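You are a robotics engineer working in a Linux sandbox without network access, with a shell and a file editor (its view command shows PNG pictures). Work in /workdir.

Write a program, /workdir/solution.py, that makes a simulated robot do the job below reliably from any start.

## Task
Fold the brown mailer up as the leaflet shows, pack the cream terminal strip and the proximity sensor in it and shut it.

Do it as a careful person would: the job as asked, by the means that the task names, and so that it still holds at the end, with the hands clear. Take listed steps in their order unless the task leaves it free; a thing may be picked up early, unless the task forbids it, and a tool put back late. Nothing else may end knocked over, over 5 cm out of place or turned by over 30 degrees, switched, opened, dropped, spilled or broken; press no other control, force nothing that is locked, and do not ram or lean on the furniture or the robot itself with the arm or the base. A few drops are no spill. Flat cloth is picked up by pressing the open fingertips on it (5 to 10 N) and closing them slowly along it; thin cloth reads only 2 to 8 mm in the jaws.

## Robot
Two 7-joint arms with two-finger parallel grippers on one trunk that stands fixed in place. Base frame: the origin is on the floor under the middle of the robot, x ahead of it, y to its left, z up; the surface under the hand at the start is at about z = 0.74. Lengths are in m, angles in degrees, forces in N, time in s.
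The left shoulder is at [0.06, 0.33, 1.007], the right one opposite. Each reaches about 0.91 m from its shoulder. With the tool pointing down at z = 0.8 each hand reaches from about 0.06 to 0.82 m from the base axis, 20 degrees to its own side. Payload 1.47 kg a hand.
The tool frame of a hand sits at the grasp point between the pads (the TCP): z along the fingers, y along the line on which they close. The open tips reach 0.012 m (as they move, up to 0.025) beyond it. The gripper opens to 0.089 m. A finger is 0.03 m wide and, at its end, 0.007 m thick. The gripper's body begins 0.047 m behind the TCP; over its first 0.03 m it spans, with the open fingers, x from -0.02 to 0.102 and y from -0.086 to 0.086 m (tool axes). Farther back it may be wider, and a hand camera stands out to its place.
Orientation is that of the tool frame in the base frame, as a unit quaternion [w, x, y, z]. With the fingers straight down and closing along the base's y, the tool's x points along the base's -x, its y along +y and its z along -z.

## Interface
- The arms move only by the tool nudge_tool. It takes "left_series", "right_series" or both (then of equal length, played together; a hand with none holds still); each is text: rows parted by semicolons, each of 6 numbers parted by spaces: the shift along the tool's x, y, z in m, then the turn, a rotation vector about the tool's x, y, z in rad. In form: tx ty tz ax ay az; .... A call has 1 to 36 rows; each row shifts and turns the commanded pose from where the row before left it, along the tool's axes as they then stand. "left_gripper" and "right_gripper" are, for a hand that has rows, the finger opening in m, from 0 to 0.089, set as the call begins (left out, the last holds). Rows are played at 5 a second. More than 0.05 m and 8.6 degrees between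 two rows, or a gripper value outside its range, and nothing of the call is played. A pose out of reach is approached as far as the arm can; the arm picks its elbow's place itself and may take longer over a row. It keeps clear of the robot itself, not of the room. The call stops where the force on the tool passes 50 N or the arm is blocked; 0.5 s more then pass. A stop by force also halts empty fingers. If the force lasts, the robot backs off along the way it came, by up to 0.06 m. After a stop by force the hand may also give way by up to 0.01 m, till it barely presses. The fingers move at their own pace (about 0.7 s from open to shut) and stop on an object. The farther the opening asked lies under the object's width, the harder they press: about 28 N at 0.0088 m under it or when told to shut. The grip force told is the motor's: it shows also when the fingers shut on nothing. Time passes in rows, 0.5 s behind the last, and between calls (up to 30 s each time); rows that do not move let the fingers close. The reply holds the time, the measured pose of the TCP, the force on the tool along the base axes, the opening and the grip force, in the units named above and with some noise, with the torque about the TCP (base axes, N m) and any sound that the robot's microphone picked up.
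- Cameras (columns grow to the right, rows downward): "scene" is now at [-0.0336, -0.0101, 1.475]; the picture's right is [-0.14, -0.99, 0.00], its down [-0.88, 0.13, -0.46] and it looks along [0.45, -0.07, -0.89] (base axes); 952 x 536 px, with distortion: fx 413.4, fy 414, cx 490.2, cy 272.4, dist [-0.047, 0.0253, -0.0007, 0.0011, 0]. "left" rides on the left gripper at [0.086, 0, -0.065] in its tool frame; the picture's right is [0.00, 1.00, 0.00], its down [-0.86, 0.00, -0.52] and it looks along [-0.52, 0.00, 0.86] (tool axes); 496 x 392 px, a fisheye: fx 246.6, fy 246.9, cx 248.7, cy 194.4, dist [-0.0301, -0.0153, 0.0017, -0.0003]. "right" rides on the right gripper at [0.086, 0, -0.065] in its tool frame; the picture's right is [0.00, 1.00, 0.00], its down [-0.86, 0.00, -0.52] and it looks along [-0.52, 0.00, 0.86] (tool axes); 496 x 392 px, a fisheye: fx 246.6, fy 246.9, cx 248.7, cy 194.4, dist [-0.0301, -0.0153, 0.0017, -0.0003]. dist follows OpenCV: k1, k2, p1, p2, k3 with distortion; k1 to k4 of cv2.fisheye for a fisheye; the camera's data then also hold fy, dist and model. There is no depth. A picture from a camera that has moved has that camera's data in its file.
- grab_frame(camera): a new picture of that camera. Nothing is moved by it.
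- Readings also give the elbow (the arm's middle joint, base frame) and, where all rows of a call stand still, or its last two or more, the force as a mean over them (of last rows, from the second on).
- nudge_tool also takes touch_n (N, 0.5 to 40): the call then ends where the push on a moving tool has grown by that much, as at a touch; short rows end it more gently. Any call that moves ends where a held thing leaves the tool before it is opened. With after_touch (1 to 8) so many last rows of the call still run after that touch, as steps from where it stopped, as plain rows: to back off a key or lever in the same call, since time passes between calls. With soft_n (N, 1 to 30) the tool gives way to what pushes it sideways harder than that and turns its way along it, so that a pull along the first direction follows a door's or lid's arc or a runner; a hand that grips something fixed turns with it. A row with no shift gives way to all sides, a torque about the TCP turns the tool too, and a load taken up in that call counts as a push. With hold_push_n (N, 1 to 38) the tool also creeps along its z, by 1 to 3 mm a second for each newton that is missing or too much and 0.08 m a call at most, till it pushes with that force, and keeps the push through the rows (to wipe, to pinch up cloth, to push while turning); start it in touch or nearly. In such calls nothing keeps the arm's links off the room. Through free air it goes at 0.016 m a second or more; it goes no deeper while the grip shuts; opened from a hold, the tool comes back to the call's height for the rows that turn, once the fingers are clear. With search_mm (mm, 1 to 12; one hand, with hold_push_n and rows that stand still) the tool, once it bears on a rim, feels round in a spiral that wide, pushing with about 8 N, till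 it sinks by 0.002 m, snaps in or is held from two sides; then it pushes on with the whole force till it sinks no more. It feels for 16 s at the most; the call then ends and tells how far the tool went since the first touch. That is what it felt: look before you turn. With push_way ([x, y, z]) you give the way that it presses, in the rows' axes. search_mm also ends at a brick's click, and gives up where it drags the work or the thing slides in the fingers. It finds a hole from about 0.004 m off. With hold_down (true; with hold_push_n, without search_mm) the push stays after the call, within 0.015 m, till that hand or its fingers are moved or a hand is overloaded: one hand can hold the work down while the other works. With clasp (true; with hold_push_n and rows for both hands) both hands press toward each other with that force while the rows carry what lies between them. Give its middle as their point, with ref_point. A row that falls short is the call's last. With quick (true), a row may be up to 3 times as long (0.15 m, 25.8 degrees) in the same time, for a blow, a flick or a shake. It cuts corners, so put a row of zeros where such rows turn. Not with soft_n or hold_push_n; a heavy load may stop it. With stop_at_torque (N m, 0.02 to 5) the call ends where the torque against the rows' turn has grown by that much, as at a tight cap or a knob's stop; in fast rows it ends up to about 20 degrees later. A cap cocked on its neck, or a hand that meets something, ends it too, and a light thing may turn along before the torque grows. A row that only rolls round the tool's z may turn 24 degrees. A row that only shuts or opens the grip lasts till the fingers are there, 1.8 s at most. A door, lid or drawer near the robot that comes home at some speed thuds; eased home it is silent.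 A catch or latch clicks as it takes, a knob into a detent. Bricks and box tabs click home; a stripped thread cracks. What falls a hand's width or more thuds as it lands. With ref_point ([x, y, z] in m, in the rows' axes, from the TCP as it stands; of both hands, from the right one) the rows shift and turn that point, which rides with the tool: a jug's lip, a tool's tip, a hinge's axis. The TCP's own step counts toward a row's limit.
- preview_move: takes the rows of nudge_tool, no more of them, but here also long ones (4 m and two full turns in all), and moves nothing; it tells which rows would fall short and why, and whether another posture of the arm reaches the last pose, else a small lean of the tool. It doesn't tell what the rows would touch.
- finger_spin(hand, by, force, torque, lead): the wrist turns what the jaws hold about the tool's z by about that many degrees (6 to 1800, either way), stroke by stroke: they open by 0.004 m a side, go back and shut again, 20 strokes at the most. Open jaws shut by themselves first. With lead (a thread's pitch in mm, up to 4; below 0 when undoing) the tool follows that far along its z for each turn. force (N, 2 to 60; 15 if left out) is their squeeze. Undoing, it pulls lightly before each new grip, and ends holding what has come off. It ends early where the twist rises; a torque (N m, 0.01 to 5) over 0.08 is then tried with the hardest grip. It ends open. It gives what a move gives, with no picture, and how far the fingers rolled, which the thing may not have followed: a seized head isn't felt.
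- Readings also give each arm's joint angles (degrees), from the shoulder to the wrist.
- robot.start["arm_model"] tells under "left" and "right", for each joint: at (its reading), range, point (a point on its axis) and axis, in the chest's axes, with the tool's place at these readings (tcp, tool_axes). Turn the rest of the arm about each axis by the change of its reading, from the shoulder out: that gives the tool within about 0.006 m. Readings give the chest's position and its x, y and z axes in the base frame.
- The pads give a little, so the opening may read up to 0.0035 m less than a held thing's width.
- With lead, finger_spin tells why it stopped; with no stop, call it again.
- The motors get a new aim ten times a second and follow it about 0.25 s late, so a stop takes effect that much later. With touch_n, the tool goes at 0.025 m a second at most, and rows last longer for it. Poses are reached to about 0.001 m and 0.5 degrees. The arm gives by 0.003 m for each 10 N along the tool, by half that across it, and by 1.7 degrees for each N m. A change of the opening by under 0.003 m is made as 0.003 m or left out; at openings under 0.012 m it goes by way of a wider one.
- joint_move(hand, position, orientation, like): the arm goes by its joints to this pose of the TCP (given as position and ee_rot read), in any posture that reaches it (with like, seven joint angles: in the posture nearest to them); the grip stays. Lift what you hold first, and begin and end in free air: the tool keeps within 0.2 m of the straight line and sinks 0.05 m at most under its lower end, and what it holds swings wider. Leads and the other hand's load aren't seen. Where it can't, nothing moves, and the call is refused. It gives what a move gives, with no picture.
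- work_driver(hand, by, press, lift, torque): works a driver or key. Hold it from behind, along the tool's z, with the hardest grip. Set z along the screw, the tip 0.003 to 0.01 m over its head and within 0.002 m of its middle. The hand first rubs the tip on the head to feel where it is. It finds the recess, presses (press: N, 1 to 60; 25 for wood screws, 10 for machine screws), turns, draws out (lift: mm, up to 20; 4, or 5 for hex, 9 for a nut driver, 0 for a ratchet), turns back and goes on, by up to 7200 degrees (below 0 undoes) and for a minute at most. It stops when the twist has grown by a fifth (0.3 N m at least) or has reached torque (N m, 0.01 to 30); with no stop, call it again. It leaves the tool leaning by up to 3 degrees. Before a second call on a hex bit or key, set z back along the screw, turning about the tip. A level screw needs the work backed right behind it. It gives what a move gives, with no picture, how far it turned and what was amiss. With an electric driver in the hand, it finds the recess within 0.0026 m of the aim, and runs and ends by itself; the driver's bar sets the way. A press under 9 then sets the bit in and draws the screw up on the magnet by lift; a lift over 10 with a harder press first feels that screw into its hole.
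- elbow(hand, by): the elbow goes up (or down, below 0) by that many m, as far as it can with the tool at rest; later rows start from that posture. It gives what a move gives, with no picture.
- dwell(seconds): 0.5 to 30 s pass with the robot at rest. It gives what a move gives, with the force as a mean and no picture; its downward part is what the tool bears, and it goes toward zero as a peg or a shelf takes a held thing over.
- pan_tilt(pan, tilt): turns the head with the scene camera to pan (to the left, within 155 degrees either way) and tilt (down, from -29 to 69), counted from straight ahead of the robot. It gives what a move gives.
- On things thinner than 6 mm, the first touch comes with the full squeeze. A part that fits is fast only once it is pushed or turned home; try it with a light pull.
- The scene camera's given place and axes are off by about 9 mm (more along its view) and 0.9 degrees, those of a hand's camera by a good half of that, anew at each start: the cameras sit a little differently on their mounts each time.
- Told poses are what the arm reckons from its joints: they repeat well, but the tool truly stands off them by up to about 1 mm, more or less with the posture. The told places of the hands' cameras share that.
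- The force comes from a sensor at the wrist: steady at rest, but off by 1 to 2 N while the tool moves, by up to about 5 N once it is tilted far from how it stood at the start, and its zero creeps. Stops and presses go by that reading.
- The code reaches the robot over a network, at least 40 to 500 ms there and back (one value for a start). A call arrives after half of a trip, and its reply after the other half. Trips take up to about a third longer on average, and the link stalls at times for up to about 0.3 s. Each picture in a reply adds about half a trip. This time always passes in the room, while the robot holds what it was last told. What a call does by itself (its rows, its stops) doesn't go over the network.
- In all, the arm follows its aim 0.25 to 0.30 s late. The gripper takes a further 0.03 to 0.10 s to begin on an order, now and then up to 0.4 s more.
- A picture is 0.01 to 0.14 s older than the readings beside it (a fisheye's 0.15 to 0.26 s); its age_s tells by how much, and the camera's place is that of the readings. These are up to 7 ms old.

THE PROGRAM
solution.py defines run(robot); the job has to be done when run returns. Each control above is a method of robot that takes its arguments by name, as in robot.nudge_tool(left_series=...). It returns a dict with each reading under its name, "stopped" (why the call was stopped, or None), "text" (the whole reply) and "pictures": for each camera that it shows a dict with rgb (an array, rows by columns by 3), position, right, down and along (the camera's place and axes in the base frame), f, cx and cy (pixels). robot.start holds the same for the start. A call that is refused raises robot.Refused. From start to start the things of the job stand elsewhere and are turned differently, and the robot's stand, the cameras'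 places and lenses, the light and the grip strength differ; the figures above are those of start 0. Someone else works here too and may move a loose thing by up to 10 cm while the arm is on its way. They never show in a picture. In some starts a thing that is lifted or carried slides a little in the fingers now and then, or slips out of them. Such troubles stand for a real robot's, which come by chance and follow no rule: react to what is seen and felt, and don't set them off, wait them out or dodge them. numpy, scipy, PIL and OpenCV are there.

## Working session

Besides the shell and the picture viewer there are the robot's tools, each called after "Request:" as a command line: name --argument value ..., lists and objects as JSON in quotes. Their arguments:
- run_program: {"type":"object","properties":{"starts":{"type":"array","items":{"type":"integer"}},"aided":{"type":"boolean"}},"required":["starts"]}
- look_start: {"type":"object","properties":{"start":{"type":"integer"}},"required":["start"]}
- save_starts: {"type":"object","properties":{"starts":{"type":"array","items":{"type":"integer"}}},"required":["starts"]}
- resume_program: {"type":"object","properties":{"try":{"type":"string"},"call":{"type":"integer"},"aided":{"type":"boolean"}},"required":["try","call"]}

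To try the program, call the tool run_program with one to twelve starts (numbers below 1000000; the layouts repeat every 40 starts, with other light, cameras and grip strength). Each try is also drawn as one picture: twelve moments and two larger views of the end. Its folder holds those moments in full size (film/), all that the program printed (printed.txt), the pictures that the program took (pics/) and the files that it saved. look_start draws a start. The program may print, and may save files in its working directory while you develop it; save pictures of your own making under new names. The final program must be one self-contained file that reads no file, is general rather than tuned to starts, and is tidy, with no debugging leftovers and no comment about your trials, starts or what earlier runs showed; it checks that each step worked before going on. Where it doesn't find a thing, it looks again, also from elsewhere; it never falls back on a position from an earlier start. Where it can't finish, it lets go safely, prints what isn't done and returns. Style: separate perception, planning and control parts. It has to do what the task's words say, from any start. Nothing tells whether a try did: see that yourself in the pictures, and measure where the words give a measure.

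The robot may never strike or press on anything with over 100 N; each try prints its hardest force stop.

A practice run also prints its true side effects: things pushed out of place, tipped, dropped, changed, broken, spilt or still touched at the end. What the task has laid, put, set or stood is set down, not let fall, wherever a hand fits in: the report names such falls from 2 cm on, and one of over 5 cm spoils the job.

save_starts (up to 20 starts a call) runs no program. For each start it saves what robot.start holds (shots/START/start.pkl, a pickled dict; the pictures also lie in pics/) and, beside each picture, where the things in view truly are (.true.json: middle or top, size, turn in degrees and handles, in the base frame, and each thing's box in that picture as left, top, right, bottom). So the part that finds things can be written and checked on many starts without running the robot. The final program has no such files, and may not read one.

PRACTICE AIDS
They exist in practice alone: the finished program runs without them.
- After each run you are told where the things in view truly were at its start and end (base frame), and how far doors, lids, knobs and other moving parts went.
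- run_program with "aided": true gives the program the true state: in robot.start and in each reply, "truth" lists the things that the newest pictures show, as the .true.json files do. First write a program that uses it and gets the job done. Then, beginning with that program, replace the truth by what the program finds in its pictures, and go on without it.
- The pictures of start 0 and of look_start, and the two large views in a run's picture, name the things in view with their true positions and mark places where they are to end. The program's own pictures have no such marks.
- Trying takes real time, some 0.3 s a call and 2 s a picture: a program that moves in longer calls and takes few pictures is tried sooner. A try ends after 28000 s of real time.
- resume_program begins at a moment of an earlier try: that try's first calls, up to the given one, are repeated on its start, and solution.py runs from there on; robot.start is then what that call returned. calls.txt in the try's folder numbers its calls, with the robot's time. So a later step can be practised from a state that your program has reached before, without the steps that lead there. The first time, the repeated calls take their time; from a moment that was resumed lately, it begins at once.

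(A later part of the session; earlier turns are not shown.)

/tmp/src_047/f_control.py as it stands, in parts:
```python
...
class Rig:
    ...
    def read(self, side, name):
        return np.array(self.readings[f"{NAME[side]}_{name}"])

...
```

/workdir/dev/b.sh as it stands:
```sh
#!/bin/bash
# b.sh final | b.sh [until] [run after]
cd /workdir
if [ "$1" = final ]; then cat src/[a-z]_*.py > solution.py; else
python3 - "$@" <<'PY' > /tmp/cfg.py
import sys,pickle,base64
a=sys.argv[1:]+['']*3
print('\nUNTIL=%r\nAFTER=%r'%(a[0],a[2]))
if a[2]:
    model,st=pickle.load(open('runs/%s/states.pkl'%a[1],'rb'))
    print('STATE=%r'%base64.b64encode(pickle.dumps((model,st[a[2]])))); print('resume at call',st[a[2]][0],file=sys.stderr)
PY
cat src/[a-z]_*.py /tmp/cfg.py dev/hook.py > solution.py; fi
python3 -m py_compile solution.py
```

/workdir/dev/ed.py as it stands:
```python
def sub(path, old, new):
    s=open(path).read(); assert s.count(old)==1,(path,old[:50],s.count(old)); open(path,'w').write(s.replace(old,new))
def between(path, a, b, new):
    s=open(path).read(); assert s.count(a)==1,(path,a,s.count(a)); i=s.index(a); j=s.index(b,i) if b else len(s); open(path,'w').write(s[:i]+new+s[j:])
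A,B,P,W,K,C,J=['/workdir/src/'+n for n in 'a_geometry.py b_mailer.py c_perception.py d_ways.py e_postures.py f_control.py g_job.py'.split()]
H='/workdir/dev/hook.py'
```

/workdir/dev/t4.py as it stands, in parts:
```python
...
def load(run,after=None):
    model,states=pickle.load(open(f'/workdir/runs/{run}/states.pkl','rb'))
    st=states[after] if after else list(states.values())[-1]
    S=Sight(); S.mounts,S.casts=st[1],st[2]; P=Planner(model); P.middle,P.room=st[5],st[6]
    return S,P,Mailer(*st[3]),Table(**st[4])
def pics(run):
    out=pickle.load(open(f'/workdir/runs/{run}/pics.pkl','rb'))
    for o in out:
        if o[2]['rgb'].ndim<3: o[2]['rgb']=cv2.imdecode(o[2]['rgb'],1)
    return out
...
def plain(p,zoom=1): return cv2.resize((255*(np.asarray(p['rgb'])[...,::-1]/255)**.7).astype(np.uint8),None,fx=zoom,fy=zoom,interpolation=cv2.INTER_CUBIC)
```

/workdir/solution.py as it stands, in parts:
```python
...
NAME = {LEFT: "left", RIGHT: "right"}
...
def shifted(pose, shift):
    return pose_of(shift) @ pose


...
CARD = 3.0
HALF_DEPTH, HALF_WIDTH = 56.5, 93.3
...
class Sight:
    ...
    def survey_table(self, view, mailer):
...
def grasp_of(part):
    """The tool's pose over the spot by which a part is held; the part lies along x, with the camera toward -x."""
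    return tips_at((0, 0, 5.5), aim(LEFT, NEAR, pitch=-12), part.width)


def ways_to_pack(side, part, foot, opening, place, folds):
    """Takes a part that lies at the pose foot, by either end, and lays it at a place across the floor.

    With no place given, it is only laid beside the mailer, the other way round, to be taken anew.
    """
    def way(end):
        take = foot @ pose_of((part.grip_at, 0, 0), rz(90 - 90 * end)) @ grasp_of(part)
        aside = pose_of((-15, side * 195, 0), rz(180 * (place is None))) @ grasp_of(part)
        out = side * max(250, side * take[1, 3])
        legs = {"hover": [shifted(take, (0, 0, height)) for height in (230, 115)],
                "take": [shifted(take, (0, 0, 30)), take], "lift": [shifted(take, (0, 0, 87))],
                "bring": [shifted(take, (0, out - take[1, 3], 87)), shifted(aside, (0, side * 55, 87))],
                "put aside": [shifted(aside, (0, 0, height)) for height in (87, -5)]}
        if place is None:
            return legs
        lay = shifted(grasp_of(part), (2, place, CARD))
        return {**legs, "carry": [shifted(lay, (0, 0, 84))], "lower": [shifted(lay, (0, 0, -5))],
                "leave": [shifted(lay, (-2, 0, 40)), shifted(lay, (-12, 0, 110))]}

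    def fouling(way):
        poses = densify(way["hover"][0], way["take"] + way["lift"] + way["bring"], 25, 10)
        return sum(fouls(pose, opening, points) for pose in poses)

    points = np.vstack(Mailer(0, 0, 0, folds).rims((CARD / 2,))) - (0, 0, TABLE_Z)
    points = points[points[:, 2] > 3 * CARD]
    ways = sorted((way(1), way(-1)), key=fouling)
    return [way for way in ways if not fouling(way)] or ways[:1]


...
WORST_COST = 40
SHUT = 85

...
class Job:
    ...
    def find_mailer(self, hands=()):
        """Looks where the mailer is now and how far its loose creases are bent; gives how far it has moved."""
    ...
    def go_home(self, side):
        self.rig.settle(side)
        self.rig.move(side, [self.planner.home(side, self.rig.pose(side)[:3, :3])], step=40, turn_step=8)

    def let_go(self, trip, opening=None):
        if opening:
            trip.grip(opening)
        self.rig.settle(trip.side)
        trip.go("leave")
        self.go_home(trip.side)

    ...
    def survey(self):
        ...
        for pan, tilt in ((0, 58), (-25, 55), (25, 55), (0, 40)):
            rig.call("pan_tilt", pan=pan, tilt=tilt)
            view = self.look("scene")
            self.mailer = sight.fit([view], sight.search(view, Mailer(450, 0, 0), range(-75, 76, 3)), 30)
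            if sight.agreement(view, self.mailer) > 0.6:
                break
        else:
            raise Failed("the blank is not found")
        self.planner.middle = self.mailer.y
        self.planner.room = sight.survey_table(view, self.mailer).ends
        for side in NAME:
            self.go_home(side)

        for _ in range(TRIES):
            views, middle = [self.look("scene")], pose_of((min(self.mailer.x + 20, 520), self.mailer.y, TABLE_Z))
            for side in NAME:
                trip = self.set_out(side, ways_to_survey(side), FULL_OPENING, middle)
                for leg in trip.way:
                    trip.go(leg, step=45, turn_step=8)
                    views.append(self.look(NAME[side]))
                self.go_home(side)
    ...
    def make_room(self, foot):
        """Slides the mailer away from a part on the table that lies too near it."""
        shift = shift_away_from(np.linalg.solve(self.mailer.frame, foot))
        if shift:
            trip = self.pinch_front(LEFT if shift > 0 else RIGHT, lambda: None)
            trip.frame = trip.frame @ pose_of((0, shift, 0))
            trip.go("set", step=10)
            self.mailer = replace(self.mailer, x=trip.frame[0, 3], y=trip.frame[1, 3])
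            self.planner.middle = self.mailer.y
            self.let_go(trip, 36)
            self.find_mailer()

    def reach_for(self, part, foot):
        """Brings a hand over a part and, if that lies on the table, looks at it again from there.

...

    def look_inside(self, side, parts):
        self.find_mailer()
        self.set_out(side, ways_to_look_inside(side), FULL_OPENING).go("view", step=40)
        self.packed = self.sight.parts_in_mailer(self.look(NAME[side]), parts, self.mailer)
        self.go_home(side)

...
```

```bash
cd /workdir; for s in 73 74 75 76 77 78 79; do echo "--- $s"; awk '/== pack/{f=1} /== done pack/{f=0} f' runs/056_start$s/log.txt | awk '/FORCED/{g=1} g' | grep -E "OVERH|STOP|put aside|FORCED|make_room|heard|score 0.[5-9]|cost [0-9]{2}" | sed 's/ f\[[^]]*\]//; s/PART terminal//; s/PART proximity//; s/ at [-0-9]* [-0-9]* [-0-9]* / /; s/STOP.*/STOP/; s/heard.*//' | dev/c 125; done
```

```text
--- 73
FORCED DROP at 102
 strip asarray score 0.92 err(3.5 0.0 -0.5) local [ 4. 129.3]
274 686s make_room/set r p[-57.5 -96.7 30.9] o2.8 T(451 -149 z1 y-3.0 t0) 
 strip asarray score 0.92 err(2.5 0.0 -0.5) local [ 2.2 199.6]
 OVERHANG 48.0 [-3.3 0. 9. ]
292 730s lay_in/lower l p[ 6.7 24.5 7.5] o29.9 T(451 -149 z0 y-3.0 t0) strip(457 -125 z11 y176 t180) ST
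 strip detail score 0.84 err(1.0 -0.9 -0.5) local [ 4.6 23.3]
 sensor asarray score 0.87 err(-0.5 1.5 -4.0) local [ 38. -286.6]
 sensor asarray score 0.87 err(-0.5 -1.5 -1.0) local [ 38.2 -289.6]
 OVERHANG 25.5 [ 53.8 -37.5 -76. ]
FORCED DROP at 112
320 788s carry r p[ -8.7 -112.5 97.5] o60.5 T(452 -143 z0 y-3.0 t0) strip(458 -121 z11 y177 t1
 strip detail score 0.85 err(0.6 0.3 0.0) local [ 3.8 23.2]
 sensor asarray score 0.77 err(-2.0 -4.0 -8.5) local [ 28.4 -130.1]
 sensor asarray score 0.82 err(1.1 -0.2 0.0) local [ 31.3 -126.2]
348 834s make_room/set l p[-59.4 100.7 30.9] o2.8 T(458 -69 z1 y-3.0 t0) strip(464 -47 z11 y177 t180) 
 sensor asarray score 0.89 err(-12.9 -4.2 0.0) local [ 15.6 -204.9]
 OVERHANG 29.0 [-12.2 1.8 11.9]
367 881s lay_in/lower r p[ -6.8 -22.8 8.7] o27.6 T(459 -69 z0 y-3.0 t0) sensor(440 -90 z15 y175 t120) 
 strip detail score 0.84 err(0.2 1.1 -0.5) local [ 3.5 26.2]
 sensor detail score 0.65 err(2.2 0.1 -2.0) local [-16.8 -21. ]
 PLAN left way 0 cost 85.2 [-86. -69. 48. 127. 56. 99. 128.] cpu 0.4
 OVERHANG 23.5 [-8.6 1.8 13.4]
391 946s lay_in/lower r p[ -8.8 -26.4 7.3] o27.6 T(459 -69 z0 y-3.0 t0) sensor(441 -95 z15 y177 t120) 
 strip detail score 0.84 err(0.2 0.7 -0.5) local [ 3.5 27.2]
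 sensor detail score 0.66 err(2.2 1.7 3.0) local [-15.7 -23.9]
 PLAN right way 0 cost 12.7 [-82. -40. 45. 127. 36. 76. 131.] cpu 0.3
 OVERHANG 24.0 [-10.7 1.5 13.7]
415 1010s lay_in/lower r p[ -6.4 -22.8 7.3] o27.6 T(459 -69 z0 y-3.0 t0) sensor(442 -91 z15 y177 t120) 
 strip detail score 0.85 err(0.2 0.7 -0.5) local [ 3.5 27.2]
 sensor detail score 0.62 err(2.2 0.7 -1.5) local [-14.8 -21.9]
 PLAN left way 0 cost 103.4 [-86. -69. 48. 128. 56. 98. 129.] cpu 0.4
 OVERHANG 28.0 [-7.8 1.6 9. ]
439 1076s lay_in/lower r p[ -3.2 -20.8 12.6] o27.6 T(459 -69 z0 y-3.0 t0) sensor(447 -90 z15 y177 t120) 
 strip detail score 0.84 err(0.2 0.9 0.5) local [ 3.6 25.2]
 sensor detail score 0.64 err(2.2 1.9 3.0) local [-10. -18.6]
--- 74
FORCED DROP at 96
 strip asarray score 0.92 err(2.5 0.0 -1.5) local [ -9.2 140.9]
271 714s make_room/set r p[-60.1 -85.8 31. ] o2.7 T(429 -27 z1 y6.0 t0) 
 strip asarray score 0.93 err(3.5 2.0 -0.0) local [ -6.7 201.9]
 OVERHANG 49.0 [-5.1 0.2 8.5]
289 762s lay_in/lower l p[ 8.2 23. 8.4] o29.9 T(430 -28 z0 y6.0 t0) strip(432 -5 z11 y6 t0) STOP
 strip detail score 0.84 err(1.7 -1.0 1.0) local [ 4.3 21.7]
 sensor asarray score 0.90 err(1.0 2.5 0.0) local [ -95.5 -311.1]
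 sensor asarray score 0.88 err(0.0 0.5 0.0) local [ -96.7 -313. ]
 OVERHANG 28.5 [ 5. -0.4 11.9]
FORCED DROP at 158
 strip detail score 0.74 err(1.6 0.0 1.0) local [ 4.4 22.7]
 sensor asarray score 0.84 err(10.5 3.0 -1.0) local [ 163.2 -220.7]
 sensor asarray score 0.89 err(12.5 3.0 -0.5) local [ 165.1 -220.9]
 OVERHANG 29.0 [-8.2 0.2 11.7]
343 892s lay_in/lower r p[ -4.3 -23.7 8.7] o27.5 T(430 -28 z0 y6.0 t0) sensor(422 -53 z15 y-173 t60) S
 strip detail score 0.74 err(1.7 0.0 1.0) local [ 4.6 23.6]
 sensor detail score 0.60 err(2.7 1.0 1.0) local [ -9.5 -23.1]
--- 75
FORCED DROP at 123
 strip asarray score 0.69 err(-1.0 11.5 6.5) local [ 6.3 123.4]
 strip asarray score 0.90 err(-0.5 4.9 2.0) local [ 5.9 116.8]
303 837s make_room/set r p[ -58.8 -109.8 32.6] o2.8 T(443 -24 z1 y8.0 t0) 
 strip asarray score 0.91 err(-4.5 -0.1 -0.5) local [ -0.7 195.9]
 OVERHANG 48.5 [-6.7 -0.4 9.1]
322 889s lay_in/lower l p[ 5.2 24.4 7.6] o30.0 T(443 -23 z0 y8.0 t0) strip(440 1 z11 y8 t179) STOP
 strip detail score 0.90 err(0.7 0.1 0.5) local [-0.6 24.3]
 sensor asarray score 0.86 err(1.0 1.0 -5.5) local [-100.8 -285.8]
 sensor asarray score 0.88 err(-1.0 1.0 0.5) local [-102.8 -285.5]
 OVERHANG 28.0 [ 5. -0.3 12. ]
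FORCED DROP at 79
 strip detail score 0.83 err(-0.4 1.0 0.5) local [-1.5 25.5]
 sensor detail score 0.65 err(-2.4 1.0 0.0) local [ 0. -21.2]
 OVERHANG 27.0 [6.9 0.1 9.3]
373 1031s lay_in/lower l p[ -4.4 -21.1 11.2] o27.6 T(443 -23 z0 y8.0 t0) sensor(450 -44 z15 y8 t60) STOP
 strip detail score 0.90 err(0.6 -0.9 0.5) local [-0.8 23.3]
 sensor detail score 0.68 err(-2.4 1.1 0.5) local [ 0.2 -20.2]
--- 76
FORCED DROP at 117
 strip asarray score 0.94 err(1.5 -1.0 0.5) local [ 7. 146.1]
266 677s make_room/set r p[-58.4 -80.4 31.3] o2.9 T(443 -84 z1 y-1.0 t0) 
 strip asarray score 0.89 err(-3.5 0.0 0.5) local [ 1.4 200.8]
 OVERHANG 49.0 [-4.4 0.8 8.9]
286 726s lay_in/lower l p[ 6.4 23.4 14.2] o30.0 T(443 -85 z0 y-1.0 t0) strip(446 -61 z13 y179 t2) STOP
 strip detail score 0.75 err(0.4 -0.8 1.0) local [ 2.7 23. ]
 sensor asarray score 0.86 err(0.0 4.5 2.0) local [ -29.1 -303.2]
 sensor asarray score 0.86 err(1.0 -0.5 1.0) local [ -28.1 -308.2]
 OVERHANG 27.5 [ 3.7 -0.5 11.7]
FORCED DROP at 73
 strip detail score 0.74 err(-0.5 1.0 1.0) local [ 1.7 25. ]
 sensor detail score 0.63 err(-2.5 1.0 -1.0) local [ 3.4 -29. ]
 PLAN left way 0 cost 107.0 [-85. -69. 48. 127. 56. 99. 129.] cpu 0.4
 OVERHANG 24.5 [ 6.7 0.3 11.9]
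337 849s lay_in/lower r p[ -5.1 -22. 8.5] o27.6 T(443 -85 z0 y-1.0 t0) sensor(445 -107 z15 y-1 t179) 
 strip detail score 0.72 err(-0.6 1.0 1.0) local [ 1.7 26. ]
 sensor detail score 0.73 err(-1.6 2.0 1.0) local [ 0.3 -21. ]
--- 77
FORCED DROP at 132
243 619s carry l p[ 5.1 133. 97.2] o60.0 T(459 78 z0 y8.0 t0) strip(438 260 z8 y-179 t0) 
 strip asarray score 0.93 err(2.0 2.5 0.5) local [ 5.8 185.1]
 strip asarray score 0.91 err(-3.0 -0.5 0.5) local [ 0.4 182.9]
 OVERHANG 49.5 [-3.8 -0.3 7.2]
271 687s lay_in/lower l p[ 5.6 23. 9.6] o30.0 T(459 78 z0 y8.0 t0) strip(460 102 z11 y8 t0) STOP
 strip detail score 0.79 err(0.2 -1.4 0.5) local [ 2.2 21.9]
 sensor asarray score 0.86 err(2.0 0.5 -1.0) local [ -91.6 -442.5]
 sensor asarray score 0.87 err(1.0 0.5 0.5) local [ -92.6 -442.3]
 OVERHANG 29.0 [ 4.6 -0.1 11.5]
FORCED DROP at 156
 strip detail score 0.75 err(1.4 0.4 0.5) local [ 3.5 23.7]
 sensor asarray score 0.59 err(2.0 -4.5 -8.5) local [ 68.9 -107.1]
 sensor asarray score 0.84 err(-0.2 0.3 -2.5) local [ 67.4 -102. ]
327 790s make_room/set l p[-60.5 122.9 32.9] o2.9 T(447 176 z1 y8.0 t0) strip(448 199 z11 y8 t0) 
 sensor asarray score 0.88 err(-7.2 -9.7 0.5) local [ 59.3 -209.4]
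 OVERHANG 27.0 [-7.7 -0.1 12.4]
345 838s lay_in/lower r p[ -7.7 -23.1 7.8] o27.6 T(446 176 z0 y8.0 t0) sensor(437 152 z15 y-172 t60) S
 strip detail score 0.74 err(0.6 0.6 -0.0) local [ 2.4 24.9]
 sensor detail score 0.65 err(2.6 0.6 -1.0) local [-12.2 -22.6]
--- 78
FORCED DROP at 82
 strip detail score 0.89 err(0.9 -0.9 1.0) local [ 4.2 49.5]
 PLAN right way 0 cost 122.8 [-99. -55. 51. 126. 49. 87. 131.] cpu 0.4
263 663s lay_in r p[ 5. 49.3 25.2] o41.3 T(452 -61 z0 y-10.0 t0) STOP
 strip detail score 0.94 err(2.9 0.1 -0.5) local [ 6.6 51.1]
 sensor asarray score 0.85 err(-1.0 3.5 0.0) local [ 51. -290.2]
 sensor asarray score 0.87 err(1.0 -1.5 0.0) local [ 53.9 -294.7]
 OVERHANG 25.5 [ 3.3 -0.1 12.3]
FORCED DROP at 110
 strip detail score 0.93 err(2.5 1.3 -0.5) local [ 5.6 50.9]
 sensor asarray score 0.73 err(-1.5 6.5 0.0) local [ 16.8 -125.7]
 sensor asarray score 0.76 err(-0.7 8.7 3.0) local [ 17.2 -123.4]
 sensor asarray score 0.83 err(-2.5 8.9 3.0) local [ 15.3 -123.6]
320 768s make_room/set l p[-60.4 103.3 31.3] o2.9 T(471 19 z1 y-11.0 t0) strip(485 67 z11 y169 t180) 
 PLAN right way 0 cost 142.9 [-86. -45. 51. 119. 38. 103. 24.] cpu 0.3
 sensor asarray score 0.87 err(-3.5 12.9 0.0) local [ 11.1 -196.2]
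 OVERHANG 27.5 [-8.3 0.4 11.6]
338 807s lay_in/put aside r p[ -16.2 -194.1 7.8] o27.6 T(471 19 z0 y-11.0 t0) sensor(428 -171 z14 y-11 t6
339 808s lay_in/put aside r p[ -16.4 -194.3 5.8] o27.6 T(471 19 z0 y-11.0 t0) STOP
 strip detail score 0.92 err(2.4 1.4 -0.5) local [ 5. 52.]
 sensor asarray score 0.85 err(-0.5 1.0 -0.5) local [ -7.6 -193.3]
 sensor asarray score 0.88 err(1.5 -1.0 -0.5) local [ -5.2 -194.9]
 OVERHANG 27.0 [ 5. -0.1 11. ]
365 868s lay_in/lower r p[ -6.9 -21.8 10.1] o27.6 T(471 19 z0 y-11.0 t0) sensor(466 -3 z15 y-11 t60) ST
 strip detail score 0.93 err(2.4 1.4 -0.5) local [ 5.1 52. ]
 sensor detail score 0.70 err(0.4 1.4 1.0) local [ -2. -20.8]
--- 79
FORCED DROP at 139
250 636s carry l p[ 6.5 139.5 96.6] o60.1 T(455 12 z0 y2.0 t0) strip(453 151 z8 y-8 t180) 
 strip asarray score 0.93 err(-0.5 -1.0 1.0) local [ 3.2 138.6]
272 674s make_room/set r p[-60.9 -88.2 29.5] o2.6 T(460 -49 z1 y3.0 t0) 
 strip asarray score 0.92 err(2.5 0.0 1.0) local [ 6.6 200. ]
 OVERHANG 50.5 [-4. 0.5 8.6]
290 718s lay_in/lower l p[12. 23. 7.7] o30.0 T(459 -49 z0 y3.0 t0) strip(467 -26 z11 y4 t180) STOP
 strip detail score 0.94 err(1.3 -0.1 0.5) local [ 9.3 22.5]
 sensor asarray score 0.89 err(3.5 0.5 0.0) local [ -11.4 -328.4]
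 sensor asarray score 0.87 err(0.5 0.5 0.0) local [ -14.4 -328.2]
 OVERHANG 26.0 [ 5.7 0.3 11.6]
FORCED DROP at 123
 strip detail score 0.92 err(-0.7 1.0 0.5) local [ 7.3 23.6]
 sensor asarray score 0.84 err(2.0 3.0 1.5) local [ 48.9 -194. ]
 PLAN right way 0 cost 10.7 [-86. -31. 51. 116. 25. 97. 3.] cpu 0.3
 sensor asarray score 0.87 err(-10.0 9.0 0.5) local [ 37.2 -187.4]
 OVERHANG 27.5 [-7.5 0.5 12.8]
345 837s lay_in/put aside r p[ -16.4 -195.5 6.3] o27.7 T(459 -49 z0 y3.0 t0) sensor(463 -245 z14 y3 t180)
346 838s lay_in/put aside r p[ -16.5 -195.4 4.8] o27.7 T(459 -49 z0 y3.0 t0) STOP
 strip detail score 0.91 err(-0.7 1.0 0.5) local [ 7.4 23.6]
 sensor asarray score 0.86 err(2.0 0.0 1.5) local [ -6.4 -195.9]
 sensor asarray score 0.86 err(0.0 0.0 1.5) local [ -8.4 -195.8]
 OVERHANG 26.5 [ 5.1 -0.1 11.6]
372 897s lay_in/lower r p[ -4.8 -22.7 8.4] o27.7 T(459 -49 z0 y3.0 t0) sensor(462 -72 z15 y3 t180) STO
 strip detail score 0.91 err(-0.8 -0.0 1.0) local [ 7.4 24.6]
 sensor detail score 0.68 err(-1.8 1.0 1.5) local [ -1.2 -22. ]
```

```bash
cd /workdir; cat dev/v1.py; for s in 71 73 74 77; do python3 - <<EOF
import pickle
P=pickle.load(open('runs/056_start$s/pics.pkl','rb'))
print($s,[(p[0],p[1][0]) for p in P if p[1]!='scene' and p[0]>225])
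EOF
done; awk '/== shut/{f=1} f' runs/056_start72/log.txt | grep -E "FIND|press" | dev/c 150
```

```text
exec(open('/workdir/dev/t4.py').read())
run=sys.argv[1]; want=[int(a) for a in sys.argv[2:]]
P={o[0]:o for o in pics(run)}
ims=[]
for n in want:
    im=plain(P[n][2]); 
    if im.shape[1]>500: im=cv2.resize(im,(496,279)); im=cv2.copyMakeBorder(im,0,392-279,0,0,0)
    cv2.putText(im,str(n),(5,20),0,.7,(0,255,255),2); ims.append(im)
while len(ims)%4: ims.append(ims[0]*0)
cv2.imwrite('/tmp/v.png',np.vstack([np.hstack(ims[i:i+4]) for i in range(0,len(ims),4)]))
71 [(237, 'l'), (244, 'l'), (256, 'l'), (279, 'l'), (286, 'l'), (298, 'l'), (306, 'l'), (313, 'l'), (320, 'l'), (332, 'l'), (340, 'l'), (347, 'l'), (354, 'l')]
73 [(241, 'l'), (248, 'l'), (262, 'l'), (283, 'l'), (290, 'l'), (302, 'l'), (311, 'r'), (318, 'r'), (330, 'r'), (338, 'r'), (357, 'r'), (365, 'r'), (377, 'r'), (389, 'r'), (401, 'r'), (413, 'r'), (425, 'r'), (437, 'r'), (449, 'r'), (525, 'l'), (527, 'r'), (530, 'l'), (532, 'r')]
74 [(240, 'l'), (247, 'l'), (259, 'l'), (280, 'l'), (287, 'l'), (299, 'l'), (307, 'r'), (314, 'r'), (326, 'r'), (334, 'r'), (341, 'r'), (353, 'r'), (428, 'l'), (430, 'r'), (433, 'l'), (435, 'r')]
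77 [(234, 'l'), (241, 'l'), (253, 'l'), (261, 'l'), (269, 'l'), (281, 'l'), (290, 'r'), (297, 'r'), (309, 'r'), (317, 'r'), (336, 'r'), (343, 'r'), (357, 'r'), (431, 'l'), (433, 'r'), (436, 'l'), (438, 'r')]
399 FIND 445.7 34.0 -5.9 moved 0.6 err(1.7 0.0 0.1) ag 1.00 cpu 0.3 lid=0 T(444 34 z0 y-6.0 t0)
411 1135s shut/press r p[-36.8 -49.8 79.5] o0.0 f[ 0.2 -3. 3.5] T(439 34 z0 y-6.0 t0) lid=82 tuck=97 STOP r 10 (
415 FIND 439.7 34.6 -6.3 moved 6.8 err(0.7 0.6 -0.3) ag 1.00 cpu 0.3 lid=88 T(439 34 z0 y-6.0 t0)
426 FIND 438.9 33.9 -6.3 moved 1.1 err(-0.1 -0.1 -0.3) ag 1.00 cpu 0.5 lid=84 T(439 34 z0 y-6.0 t0)
431 FIND 438.9 34.0 -6.4 moved 0.1 err(-0.1 -0.0 -0.4) ag 1.00 cpu 0.5 lid=84 T(439 34 z0 y-6.0 t0)
439 1202s shut/press r p[-35.8 -50.3 79.9] o0.0 f[ 0.8 -2.1 2.8] T(439 35 z0 y-6.0 t0) STOP r 16: th
443 FIND 439.1 34.5 -6.3 moved 0.6 err(0.1 0.5 -0.3) ag 1.00 cpu 0.3 lid=88 T(439 34 z0 y-6.0 t0)
454 FIND 438.4 33.7 -6.5 moved 1.3 err(-0.6 -0.3 -0.5) ag 1.00 cpu 0.4 lid=85 T(439 34 z0 y-6.0 t0)
459 FIND 438.4 33.7 -6.4 moved 0.1 err(-0.6 -0.3 -0.4) ag 1.00 cpu 0.4 lid=85 T(439 34 z0 y-6.0 t0)
```

```bash
cd /workdir; cat dev/t4.py; cat > dev/v2.py <<'EOF'
exec(open('/workdir/dev/t4.py').read())
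ims=[]
for a in sys.argv[1:]:
    run,n=a.split(':'); P={o[0]:o for o in pics(run)}; im=plain(P[int(n)][2])
    im=cv2.resize(im[90:300,128:368],None,fx=1.7,fy=1.7,interpolation=cv2.INTER_CUBIC)
    cv2.putText(im,a[4:],(5,20),0,.6,(0,255,255),2); ims.append(im)
while len(ims)%4: ims.append(ims[0]*0)
cv2.imwrite('/tmp/v.png',np.vstack([np.hstack(ims[i:i+4]) for i in range(0,len(ims),4)]))
EOF
python3 dev/v2.py 056_start73:311 056_start73:318 056_start73:357 056_start73:365 056_start74:334 056_start74:341 056_start71:279 056_start71:286
```

```text
import pickle,json,glob,time,sys
exec(''.join(open(f).read() for f in sorted(glob.glob('/workdir/src/[a-f]_*.py'))))
np.set_printoptions(suppress=True,precision=1,linewidth=200)
def load(run,after=None):
    model,states=pickle.load(open(f'/workdir/runs/{run}/states.pkl','rb'))
    st=states[after] if after else list(states.values())[-1]
    S=Sight(); S.mounts,S.casts=st[1],st[2]; P=Planner(model); P.middle,P.room=st[5],st[6]
    return S,P,Mailer(*st[3]),Table(**st[4])
def pics(run):
    out=pickle.load(open(f'/workdir/runs/{run}/pics.pkl','rb'))
    for o in out:
        if o[2]['rgb'].ndim<3: o[2]['rgb']=cv2.imdecode(o[2]['rgb'],1)
    return out
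def overlay(S,view,m,zoom=2):
    im=cv2.resize((255*(view.rgb[...,::-1]/255)**.7).astype(np.uint8),None,fx=zoom,fy=zoom,interpolation=cv2.INTER_CUBIC)
    nums,hits,nor=S.match_outline(view,m,3)
    for rim in m.rims((1.5,)):
        cv2.polylines(im,[np.round(16*(zoom*(view.project(rim,S.mounts[view.camera])+.5)-.5)).astype(np.int32)],True,(0,255,255),1,cv2.LINE_AA,4)
    for h in hits: cv2.circle(im,tuple(np.round(zoom*(h+.5)-.5).astype(int).tolist()),1,(0,0,255),-1)
    return im
def plain(p,zoom=1): return cv2.resize((255*(np.asarray(p['rgb'])[...,::-1]/255)**.7).astype(np.uint8),None,fx=zoom,fy=zoom,interpolation=cv2.INTER_CUBIC)
```

View /tmp/v.png

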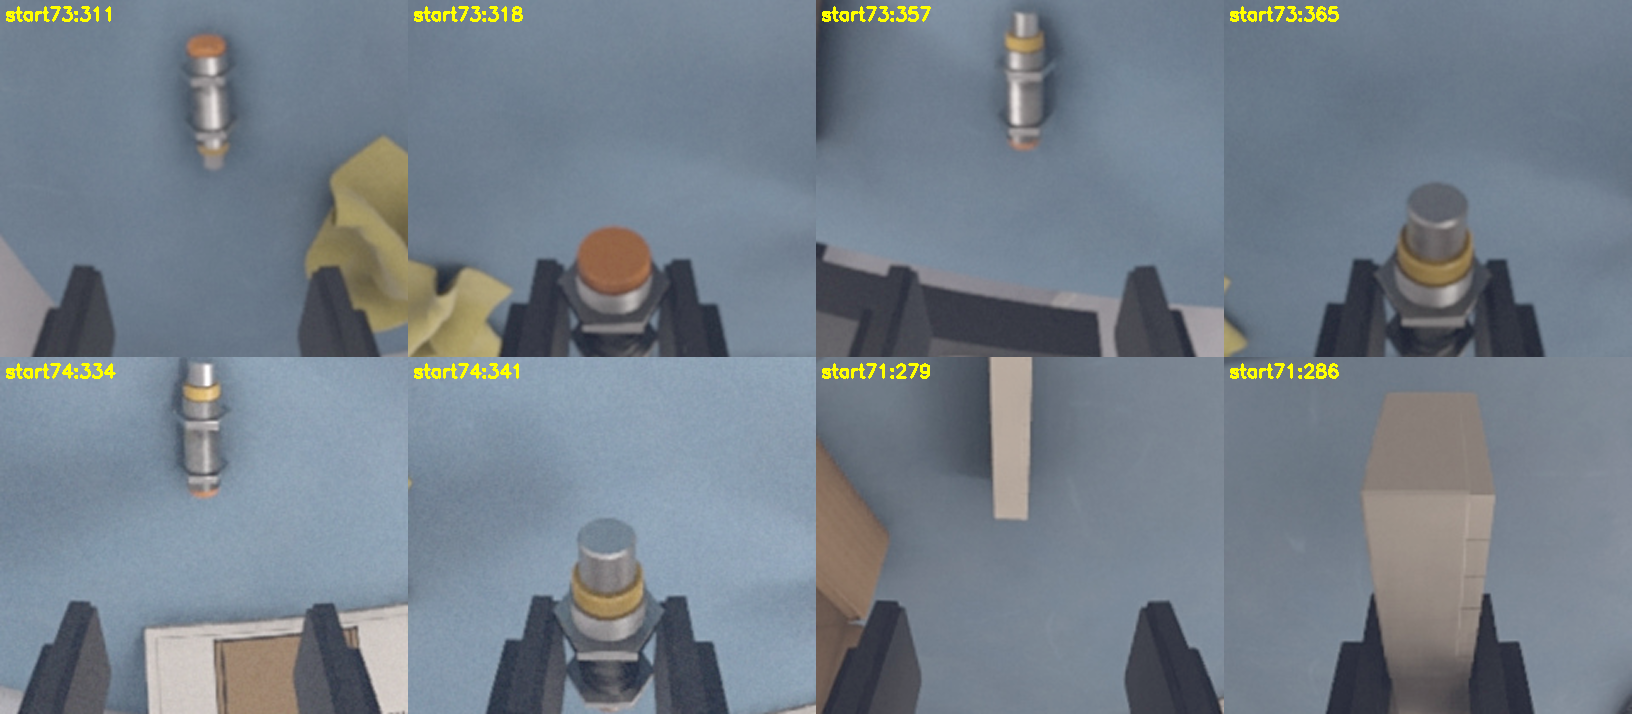

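```bash
cd /workdir; echo "last lid reading vs truth:"; for d in runs/05[56]_start* runs/049_start*; do a=$(grep FIND $d/log.txt | tail -1 | grep -o "cpu [0-9.]* lid=[0-9-]*" | sed 's/.*lid=//'); b=$(grep "== done shut" $d/log.txt | grep -o " lid=[0-9]*"); echo -n "$a/${b# lid=} "; done; echo; echo "big moves:"; for d in runs/04[5-9]_start* runs/05*_start*; do grep FIND $d/log.txt 2>/dev/null | awk -v d=$d '$7>25 {print d, $1, $7}'; done | head -40; echo slips; grep -l "held thing left" runs/04[5-9]*/log.txt runs/05[0-6]*/log.txt | while read f; do grep -B1 -E "(carry|lay_in).*held thing" $f | grep -E "carry|lay_in" | grep -v "put aside" | sed 's/T([^)]*)//' | dev/c 130 | sed "s|^|${f:5:11} |"; done
```

```text
last lid reading vs truth:
92/91 -0/ 91/91 91/91 93/91 91/92 92/92 92/91 90/92 91/92 92/92 90/92 1/ 85/83 91/92 92/91 91/92 92/91 91/91 92/91 90/92 89/91 91/92 91/91 0/ 92/92 92/91 91/92 90/92 
big moves:
runs/047_start13 342 149.9
runs/047_start13 344 226.0
runs/047_start13 348 132.0
runs/047_start13 350 41.8
runs/047_start20 356 665.2
runs/047_start25 335 120.4
runs/055_start57 271 319.7
runs/056_start71 363 117.1
slips
047_start6/ 289 706s lay_in r p[ -69.1 -350.9 92.9] o0.0 f[-0.4 0.6 0. ] sensor(425 -466 z14 y125 t55) STOP st
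049_start44 279 721s lay_in r p[ 117.1 -351.9 6.3] o27.7 f[ 0.4 -0.5 0.2] sensor(623 -352 z12 y-98 t0) 
049_start44 280 726s carry r p[ 26.5 -283.9 93.3] o0.0 f[ 0.2 -0.8 0.2] sensor(534 -385 z12 y-135 t60) STOP s
055_start57 248 642s carry l p[-10.6 176.5 93.4] o0.0 f[-0. -0.3 0.1] strip(411 126 z8 y8 t0) STOP stopped in 
055_start67 241 693s lay_in l p[-93.1 281.9 6. ] o29.9 f[-0.1 0.3 0.2] 
055_start67 242 697s carry l p[-75.8 275.9 93.8] o0.0 f[-0.2 0.3 -0.3] strip(346 261 z8 y98 t0) STOP stopped in
055_start67 262 744s lay_in l p[-87.7 275.3 6. ] o29.9 f[-0.5 0.6 0.3] 
055_start67 263 748s carry l p[-68.2 269.9 93.5] o0.0 f[-0. 0.4 0.2] STOP r 13: the 
```

```bash
cd /workdir; cat > /tmp/e3.py <<'EOF'
exec(open('dev/ed.py').read())
sub(J, 'SHUT = 85', 'SHUT = 87')
sub(W, '''        lay = shifted(grasp_of(part), (2, place, CARD))
''', '''        lay = shifted(grasp_of(part), (HALF_DEPTH - 10.5 - part.length / 2, place, CARD))
''')
sub(W, '''    """Takes a part that lies at the pose foot, by either end, and lays it at a place across the floor.
''', '''    """Takes a part that lies at the pose foot, by either end, and lays it near the back wall, at a place across the floor.
''')
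sub(J, '''    def let_go(self, trip, opening=None):
''', '''    def stand_by(self):
        """Sends both hands home, to either side of where the mailer is now."""
        self.planner.middle = self.mailer.y
        for side in NAME:
            self.go_home(side)

    def let_go(self, trip, opening=None):
''')
sub(J, '''        self.planner.middle = self.mailer.y
        self.planner.room = sight.survey_table(view, self.mailer).ends
        for side in NAME:
            self.go_home(side)
''', '''        self.planner.room = sight.survey_table(view, self.mailer).ends
        self.stand_by()
''')
sub(J, '''            self.planner.middle = self.mailer.y
            self.let_go(trip, 36)
            self.find_mailer()

    def reach_for''', '''            self.let_go(trip, 36)
            self.stand_by()
            self.find_mailer()

    def reach_for''')
sub(J, '''    def look_inside(self, side, parts):
        self.find_mailer()
''', '''    def look_inside(self, side, parts):
        self.find_mailer()
        self.stand_by()
''')
EOF
python3 /tmp/e3.py; dev/b.sh final; awk 'length>128' solution.py; python3 -m pyflakes solution.py 2>/dev/null; grep -nE "open\(|pickle|truth|print\(" solution.py; md5sum solution.py; cp solution.py dev/final_v1.py
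```

```text
1868:            print(f"Stopped: {failure}. Not done: {'; '.join(what for what, _ in steps[number:])}.")
1870:    print("The mailer is folded, packed and shut.")
1022e88e15e7f1243f2a1b7e2b3e0d7d  solution.py
```

Request:
run_program --starts '[120,123,126,129,132,135,137,141,144,147,151,158]' --aided false

```text
start 120: the program ran to its end; ended at 927 s after 372 calls; force stops 0; side effects: none; picture: runs/057_start120/film.png
truly, at the start (base frame, m): brown mailer middle [0.33, 0.032, 0.741], turned -77.0 degrees; cream terminal strip middle [0.364, 0.309, 0.748], turned 150.0 degrees; brown mailer inside top [0.334, 0.032, 0.743], turned -77.0 degrees; proximity sensor middle [0.378, -0.31, 0.752], turned -98.0 degrees; brown mailer right inner wall middle [0.372, -0.158, 0.741], turned to 0.0 degrees (shut 90.0, open 0.0); brown mailer right wall top middle [0.364, -0.124, 0.741], turned to 0.0 degrees (shut 90.0, open 0.0); brown mailer right outer wall middle [0.357, -0.09, 0.741], turned to -0.0 degrees (shut 90.0, open 0.0); brown mailer right back ear middle [0.439, -0.062, 0.741], turned to 0.0 degrees (shut 90.0, open 0.0); brown mailer right lid wing middle [0.523, -0.033, 0.741], turned to 0.0 degrees (shut 90.0, open 0.0); brown mailer left back ear middle [0.389, 0.163, 0.741], turned to 0.0 degrees (shut 90.0, open 0.0); brown mailer right front ear middle [0.27, -0.1, 0.741], turned to -0.0 degrees (shut 90.0, open 0.0); brown mailer left lid wing middle [0.477, 0.172, 0.741], turned to 0.0 degrees (shut 90.0, open 0.0); brown mailer left wall top middle [0.295, 0.188, 0.741], turned to 0.0 degrees (shut 90.0, open 0.0); brown mailer left outer wall middle [0.302, 0.154, 0.741], turned to -0.0 degrees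 (shut 90.0, open 0.0); brown mailer left inner wall middle [0.287, 0.221, 0.741], turned to 0.0 degrees (shut 90.0, open 0.0); brown mailer back wall middle [0.416, 0.051, 0.741], turned to -0.0 degrees (shut 90.0, open 0.0)
truly, at the end (base frame, m): yellow cloth middle [0.516, -0.429, 0.757], its own corners [[0.617, -0.404, 0.748], [0.596, -0.484, 0.741], [0.464, -0.465, 0.741], [0.467, -0.329, 0.741]], 29% lying open; grey t-shirt middle [0.557, 0.517, 0.784], its own corners (two of the hem, then the upper outer ends) [[0.565, 0.423, 0.744], [0.538, 0.528, 0.742], [0.686, 0.437, 0.752], [0.497, 0.448, 0.741]], the middle of its top edge [0.589, 0.628, 0.744], 12% lying open; brown mailer left wall top middle [0.418, 0.117, 0.805], turned to 86.6 degrees (shut 90.0, open 0.0); brown mailer right wall top middle [0.427, -0.063, 0.805], turned to 86.0 degrees (shut 90.0, open 0.0); brown mailer left outer wall middle [0.418, 0.12, 0.773], turned to 89.6 degrees (shut 90.0, open 0.0); brown mailer right outer wall middle [0.427, -0.066, 0.773], turned to 89.6 degrees (shut 90.0, open 0.0); brown mailer left inner wall middle [0.418, 0.113, 0.774], turned to 92.7 degrees (shut 90.0, open 0.0); brown mailer right inner wall middle [0.427, -0.059, 0.774], turned to 93.3 degrees (shut 90.0, open 0.0); brown mailer lid middle [0.423, 0.027, 0.802], turned to 91.5 degrees (shut 90.0, open 0.0)
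truly, parts that move: brown mailer right inner wall turns from 90 (shut) to 0 (open) degrees: 0 at the start, 0 to 109.7 on the way, 93.3 at the end; brown mailer right wall top turns from 90 (shut) to 0 (open) degrees: 0 at the start, 0 to 98.9 on the way, 86 at the end; brown mailer right outer wall turns from 90 (shut) to 0 (open) degrees: -0 at the start, -0 to 90.4 on the way, 89.6 at the end; brown mailer right back ear turns from 90 (shut) to 0 (open) degrees: 0 at the start, -6.1 to 137.1 on the way, 89.5 at the end; brown mailer right lid wing turns from 90 (shut) to 0 (open) degrees: 0 at the start, 0 to 172 on the way, 103.2 at the end; brown mailer left back ear turns from 90 (shut) to 0 (open) degrees: 0 at the start, -6.1 to 138.6 on the way, 89.5 at the end; brown mailer right front ear turns from 90 (shut) to 0 (open) degrees: -0 at the start, -12.7 to 144.5 on the way, 89.5 at the end; brown mailer left lid wing turns from 90 (shut) to 0 (open) degrees: 0 at the start, -6.3 to 172 on the way, 103.2 at the end
The mailer is folded, packed and shut.

start 123: the program ran to its end; ended at 1082 s after 399 calls; force stops 0; side effects: none; picture: runs/057_start123/film.png
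truly, at the start (base frame, m): brown mailer middle [0.388, -0.078, 0.741], turned -79.0 degrees; cream terminal strip middle [0.368, 0.289, 0.748], turned 46.0 degrees; brown mailer inside top [0.392, -0.077, 0.743], turned -79.0 degrees; proximity sensor middle [0.386, -0.414, 0.752], turned -66.0 degrees; brown mailer left wall top middle [0.356, 0.079, 0.741], turned to 0.0 degrees (shut 90.0, open 0.0); brown mailer left inner wall middle [0.35, 0.113, 0.741], turned to 0.0 degrees (shut 90.0, open 0.0); brown mailer left outer wall middle [0.363, 0.045, 0.741], turned to -0.0 degrees (shut 90.0, open 0.0); brown mailer left back ear middle [0.45, 0.052, 0.741], turned to 0.0 degrees (shut 90.0, open 0.0); brown mailer right wall top middle [0.42, -0.234, 0.741], turned to 0.0 degrees (shut 90.0, open 0.0); brown mailer right inner wall middle [0.427, -0.268, 0.741], turned to 0.0 degrees (shut 90.0, open 0.0); brown mailer right outer wall middle [0.413, -0.2, 0.741], turned to -0.0 degrees (shut 90.0, open 0.0); brown mailer right front ear middle [0.326, -0.207, 0.741], turned to -0.0 degrees (shut 90.0, open 0.0); brown mailer left front ear middle [0.28, 0.018, 0.741], turned to -0.0 degrees (shut 90.0, open 0.0); brown mailer left lid wing middle [0.538, 0.06, 0.741], turned to 0.0 degrees (shut 90.0, open 0.0); brown mailer right back ear middle [0.496, -0.173, 0.741], turned to 0.0 degrees (shut 90.0, open 0.0); brown mailer back wall middle [0.474, -0.06, 0.741], turned to -0.0 degrees (shut 90.0, open 0.0)
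truly, at the end (base frame, m): grey t-shirt middle [0.557, 0.417, 0.784], its own corners (two of the hem, then the upper outer ends) [[0.566, 0.323, 0.744], [0.538, 0.428, 0.742], [0.686, 0.337, 0.752], [0.497, 0.348, 0.741]], the middle of its top edge [0.589, 0.528, 0.744], 12% lying open; brown mailer right wall top middle [0.418, -0.091, 0.805], turned to 86.3 degrees (shut 90.0, open 0.0); brown mailer left wall top middle [0.41, 0.09, 0.805], turned to 87.5 degrees (shut 90.0, open 0.0); yellow cloth middle [0.516, -0.529, 0.757], its own corners [[0.617, -0.504, 0.748], [0.597, -0.584, 0.741], [0.464, -0.565, 0.741], [0.467, -0.429, 0.741]], 29% lying open; brown mailer right outer wall middle [0.418, -0.094, 0.773], turned to 89.6 degrees (shut 90.0, open 0.0); brown mailer left outer wall middle [0.41, 0.093, 0.773], turned to 89.6 degrees (shut 90.0, open 0.0); brown mailer right inner wall middle [0.418, -0.087, 0.774], turned to 93.0 degrees (shut 90.0, open 0.0); brown mailer left inner wall middle [0.41, 0.086, 0.774], turned to 91.9 degrees (shut 90.0, open 0.0); brown mailer lid middle [0.414, -0.001, 0.802], turned to 91.4 degrees (shut 90.0, open 0.0); folded grey t-shirt middle [0.403, 0.681, 0.769], turned -89.0 degrees
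truly, parts that move: brown mailer left wall top turns from 90 (shut) to 0 (open) degrees: 0 at the start, 0 to 98.7 on the way, 87.5 at the end; brown mailer left inner wall turns from 90 (shut) to 0 (open) degrees: 0 at the start, 0 to 108.5 on the way, 91.9 at the end; brown mailer left outer wall turns from 90 (shut) to 0 (open) degrees: -0 at the start, -0 to 90.4 on the way, 89.6 at the end; brown mailer left back ear turns from 90 (shut) to 0 (open) degrees: 0 at the start, -3.9 to 138.6 on the way, 89.5 at the end; brown mailer right wall top turns from 90 (shut) to 0 (open) degrees: 0 at the start, 0 to 98.8 on the way, 86.3 at the end; brown mailer right inner wall turns from 90 (shut) to 0 (open) degrees: 0 at the start, 0 to 108.8 on the way, 93 at the end; brown mailer right outer wall turns from 90 (shut) to 0 (open) degrees: -0 at the start, -0 to 90.4 on the way, 89.6 at the end; brown mailer right front ear turns from 90 (shut) to 0 (open) degrees: -0 at the start, -12.4 to 143.1 on the way, 89.5 at the end
The mailer is folded, packed and shut.

start 126: the program ran to its end; ended at 1018 s after 391 calls; force stops 0; side effects: none; picture: runs/057_start126/film.png
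truly, at the start (base frame, m): brown mailer middle [0.385, -0.051, 0.741], turned -93.0 degrees; cream terminal strip middle [0.385, 0.306, 0.748], turned -76.0 degrees; brown mailer inside top [0.389, -0.051, 0.743], turned -93.0 degrees; proximity sensor middle [0.378, -0.373, 0.752], turned -107.0 degrees; brown mailer right back ear middle [0.466, -0.17, 0.741], turned to 0.0 degrees (shut 90.0, open 0.0); brown mailer right lid wing middle [0.555, -0.164, 0.741], turned to 0.0 degrees (shut 90.0, open 0.0); brown mailer right inner wall middle [0.376, -0.245, 0.741], turned to 0.0 degrees (shut 90.0, open 0.0); brown mailer right wall top middle [0.378, -0.211, 0.741], turned to 0.0 degrees (shut 90.0, open 0.0); brown mailer left inner wall middle [0.394, 0.143, 0.741], turned to 0.0 degrees (shut 90.0, open 0.0); brown mailer left wall top middle [0.392, 0.109, 0.741], turned to 0.0 degrees (shut 90.0, open 0.0); brown mailer right outer wall middle [0.379, -0.176, 0.741], turned to -0.0 degrees (shut 90.0, open 0.0); brown mailer left outer wall middle [0.391, 0.074, 0.741], turned to -0.0 degrees (shut 90.0, open 0.0); brown mailer left back ear middle [0.477, 0.06, 0.741], turned to 0.0 degrees (shut 90.0, open 0.0); mailer leaflet middle [0.759, -0.173, 0.873], turned -96.0 degrees; brown mailer left front ear middle [0.304, 0.068, 0.741], turned to -0.0 degrees (shut 90.0, open 0.0); brown mailer left lid wing middle [0.564, 0.046, 0.741], turned to 0.0 degrees (shut 90.0, open 0.0)
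truly, at the end (base frame, m): grey t-shirt middle [0.557, 0.417, 0.784], its own corners (two of the hem, then the upper outer ends) [[0.566, 0.323, 0.744], [0.538, 0.428, 0.742], [0.686, 0.337, 0.752], [0.497, 0.348, 0.741]], the middle of its top edge [0.589, 0.528, 0.744], 12% lying open; brown mailer left wall top middle [0.426, 0.105, 0.805], turned to 82.5 degrees (shut 90.0, open 0.0); brown mailer right wall top middle [0.438, -0.075, 0.805], turned to 88.5 degrees (shut 90.0, open 0.0); yellow cloth middle [0.516, -0.529, 0.757], its own corners [[0.617, -0.504, 0.748], [0.597, -0.584, 0.741], [0.464, -0.565, 0.741], [0.467, -0.429, 0.741]], 29% lying open; brown mailer left outer wall middle [0.426, 0.109, 0.773], turned to 89.6 degrees (shut 90.0, open 0.0); brown mailer left inner wall middle [0.427, 0.102, 0.774], turned to 96.8 degrees (shut 90.0, open 0.0); brown mailer right outer wall middle [0.438, -0.078, 0.773], turned to 89.6 degrees (shut 90.0, open 0.0); brown mailer right inner wall middle [0.438, -0.071, 0.774], turned to 90.9 degrees (shut 90.0, open 0.0); folded grey t-shirt middle [0.403, 0.681, 0.769], turned -89.0 degrees; brown mailer lid middle [0.433, 0.015, 0.802], turned to 91.4 degrees (shut 90.0, open 0.0); folded grey t-shirt middle [0.409, 0.688, 0.75], turned -91.0 degrees; mailer leaflet middle [0.76, -0.173, 0.873], turned -96.0 degrees
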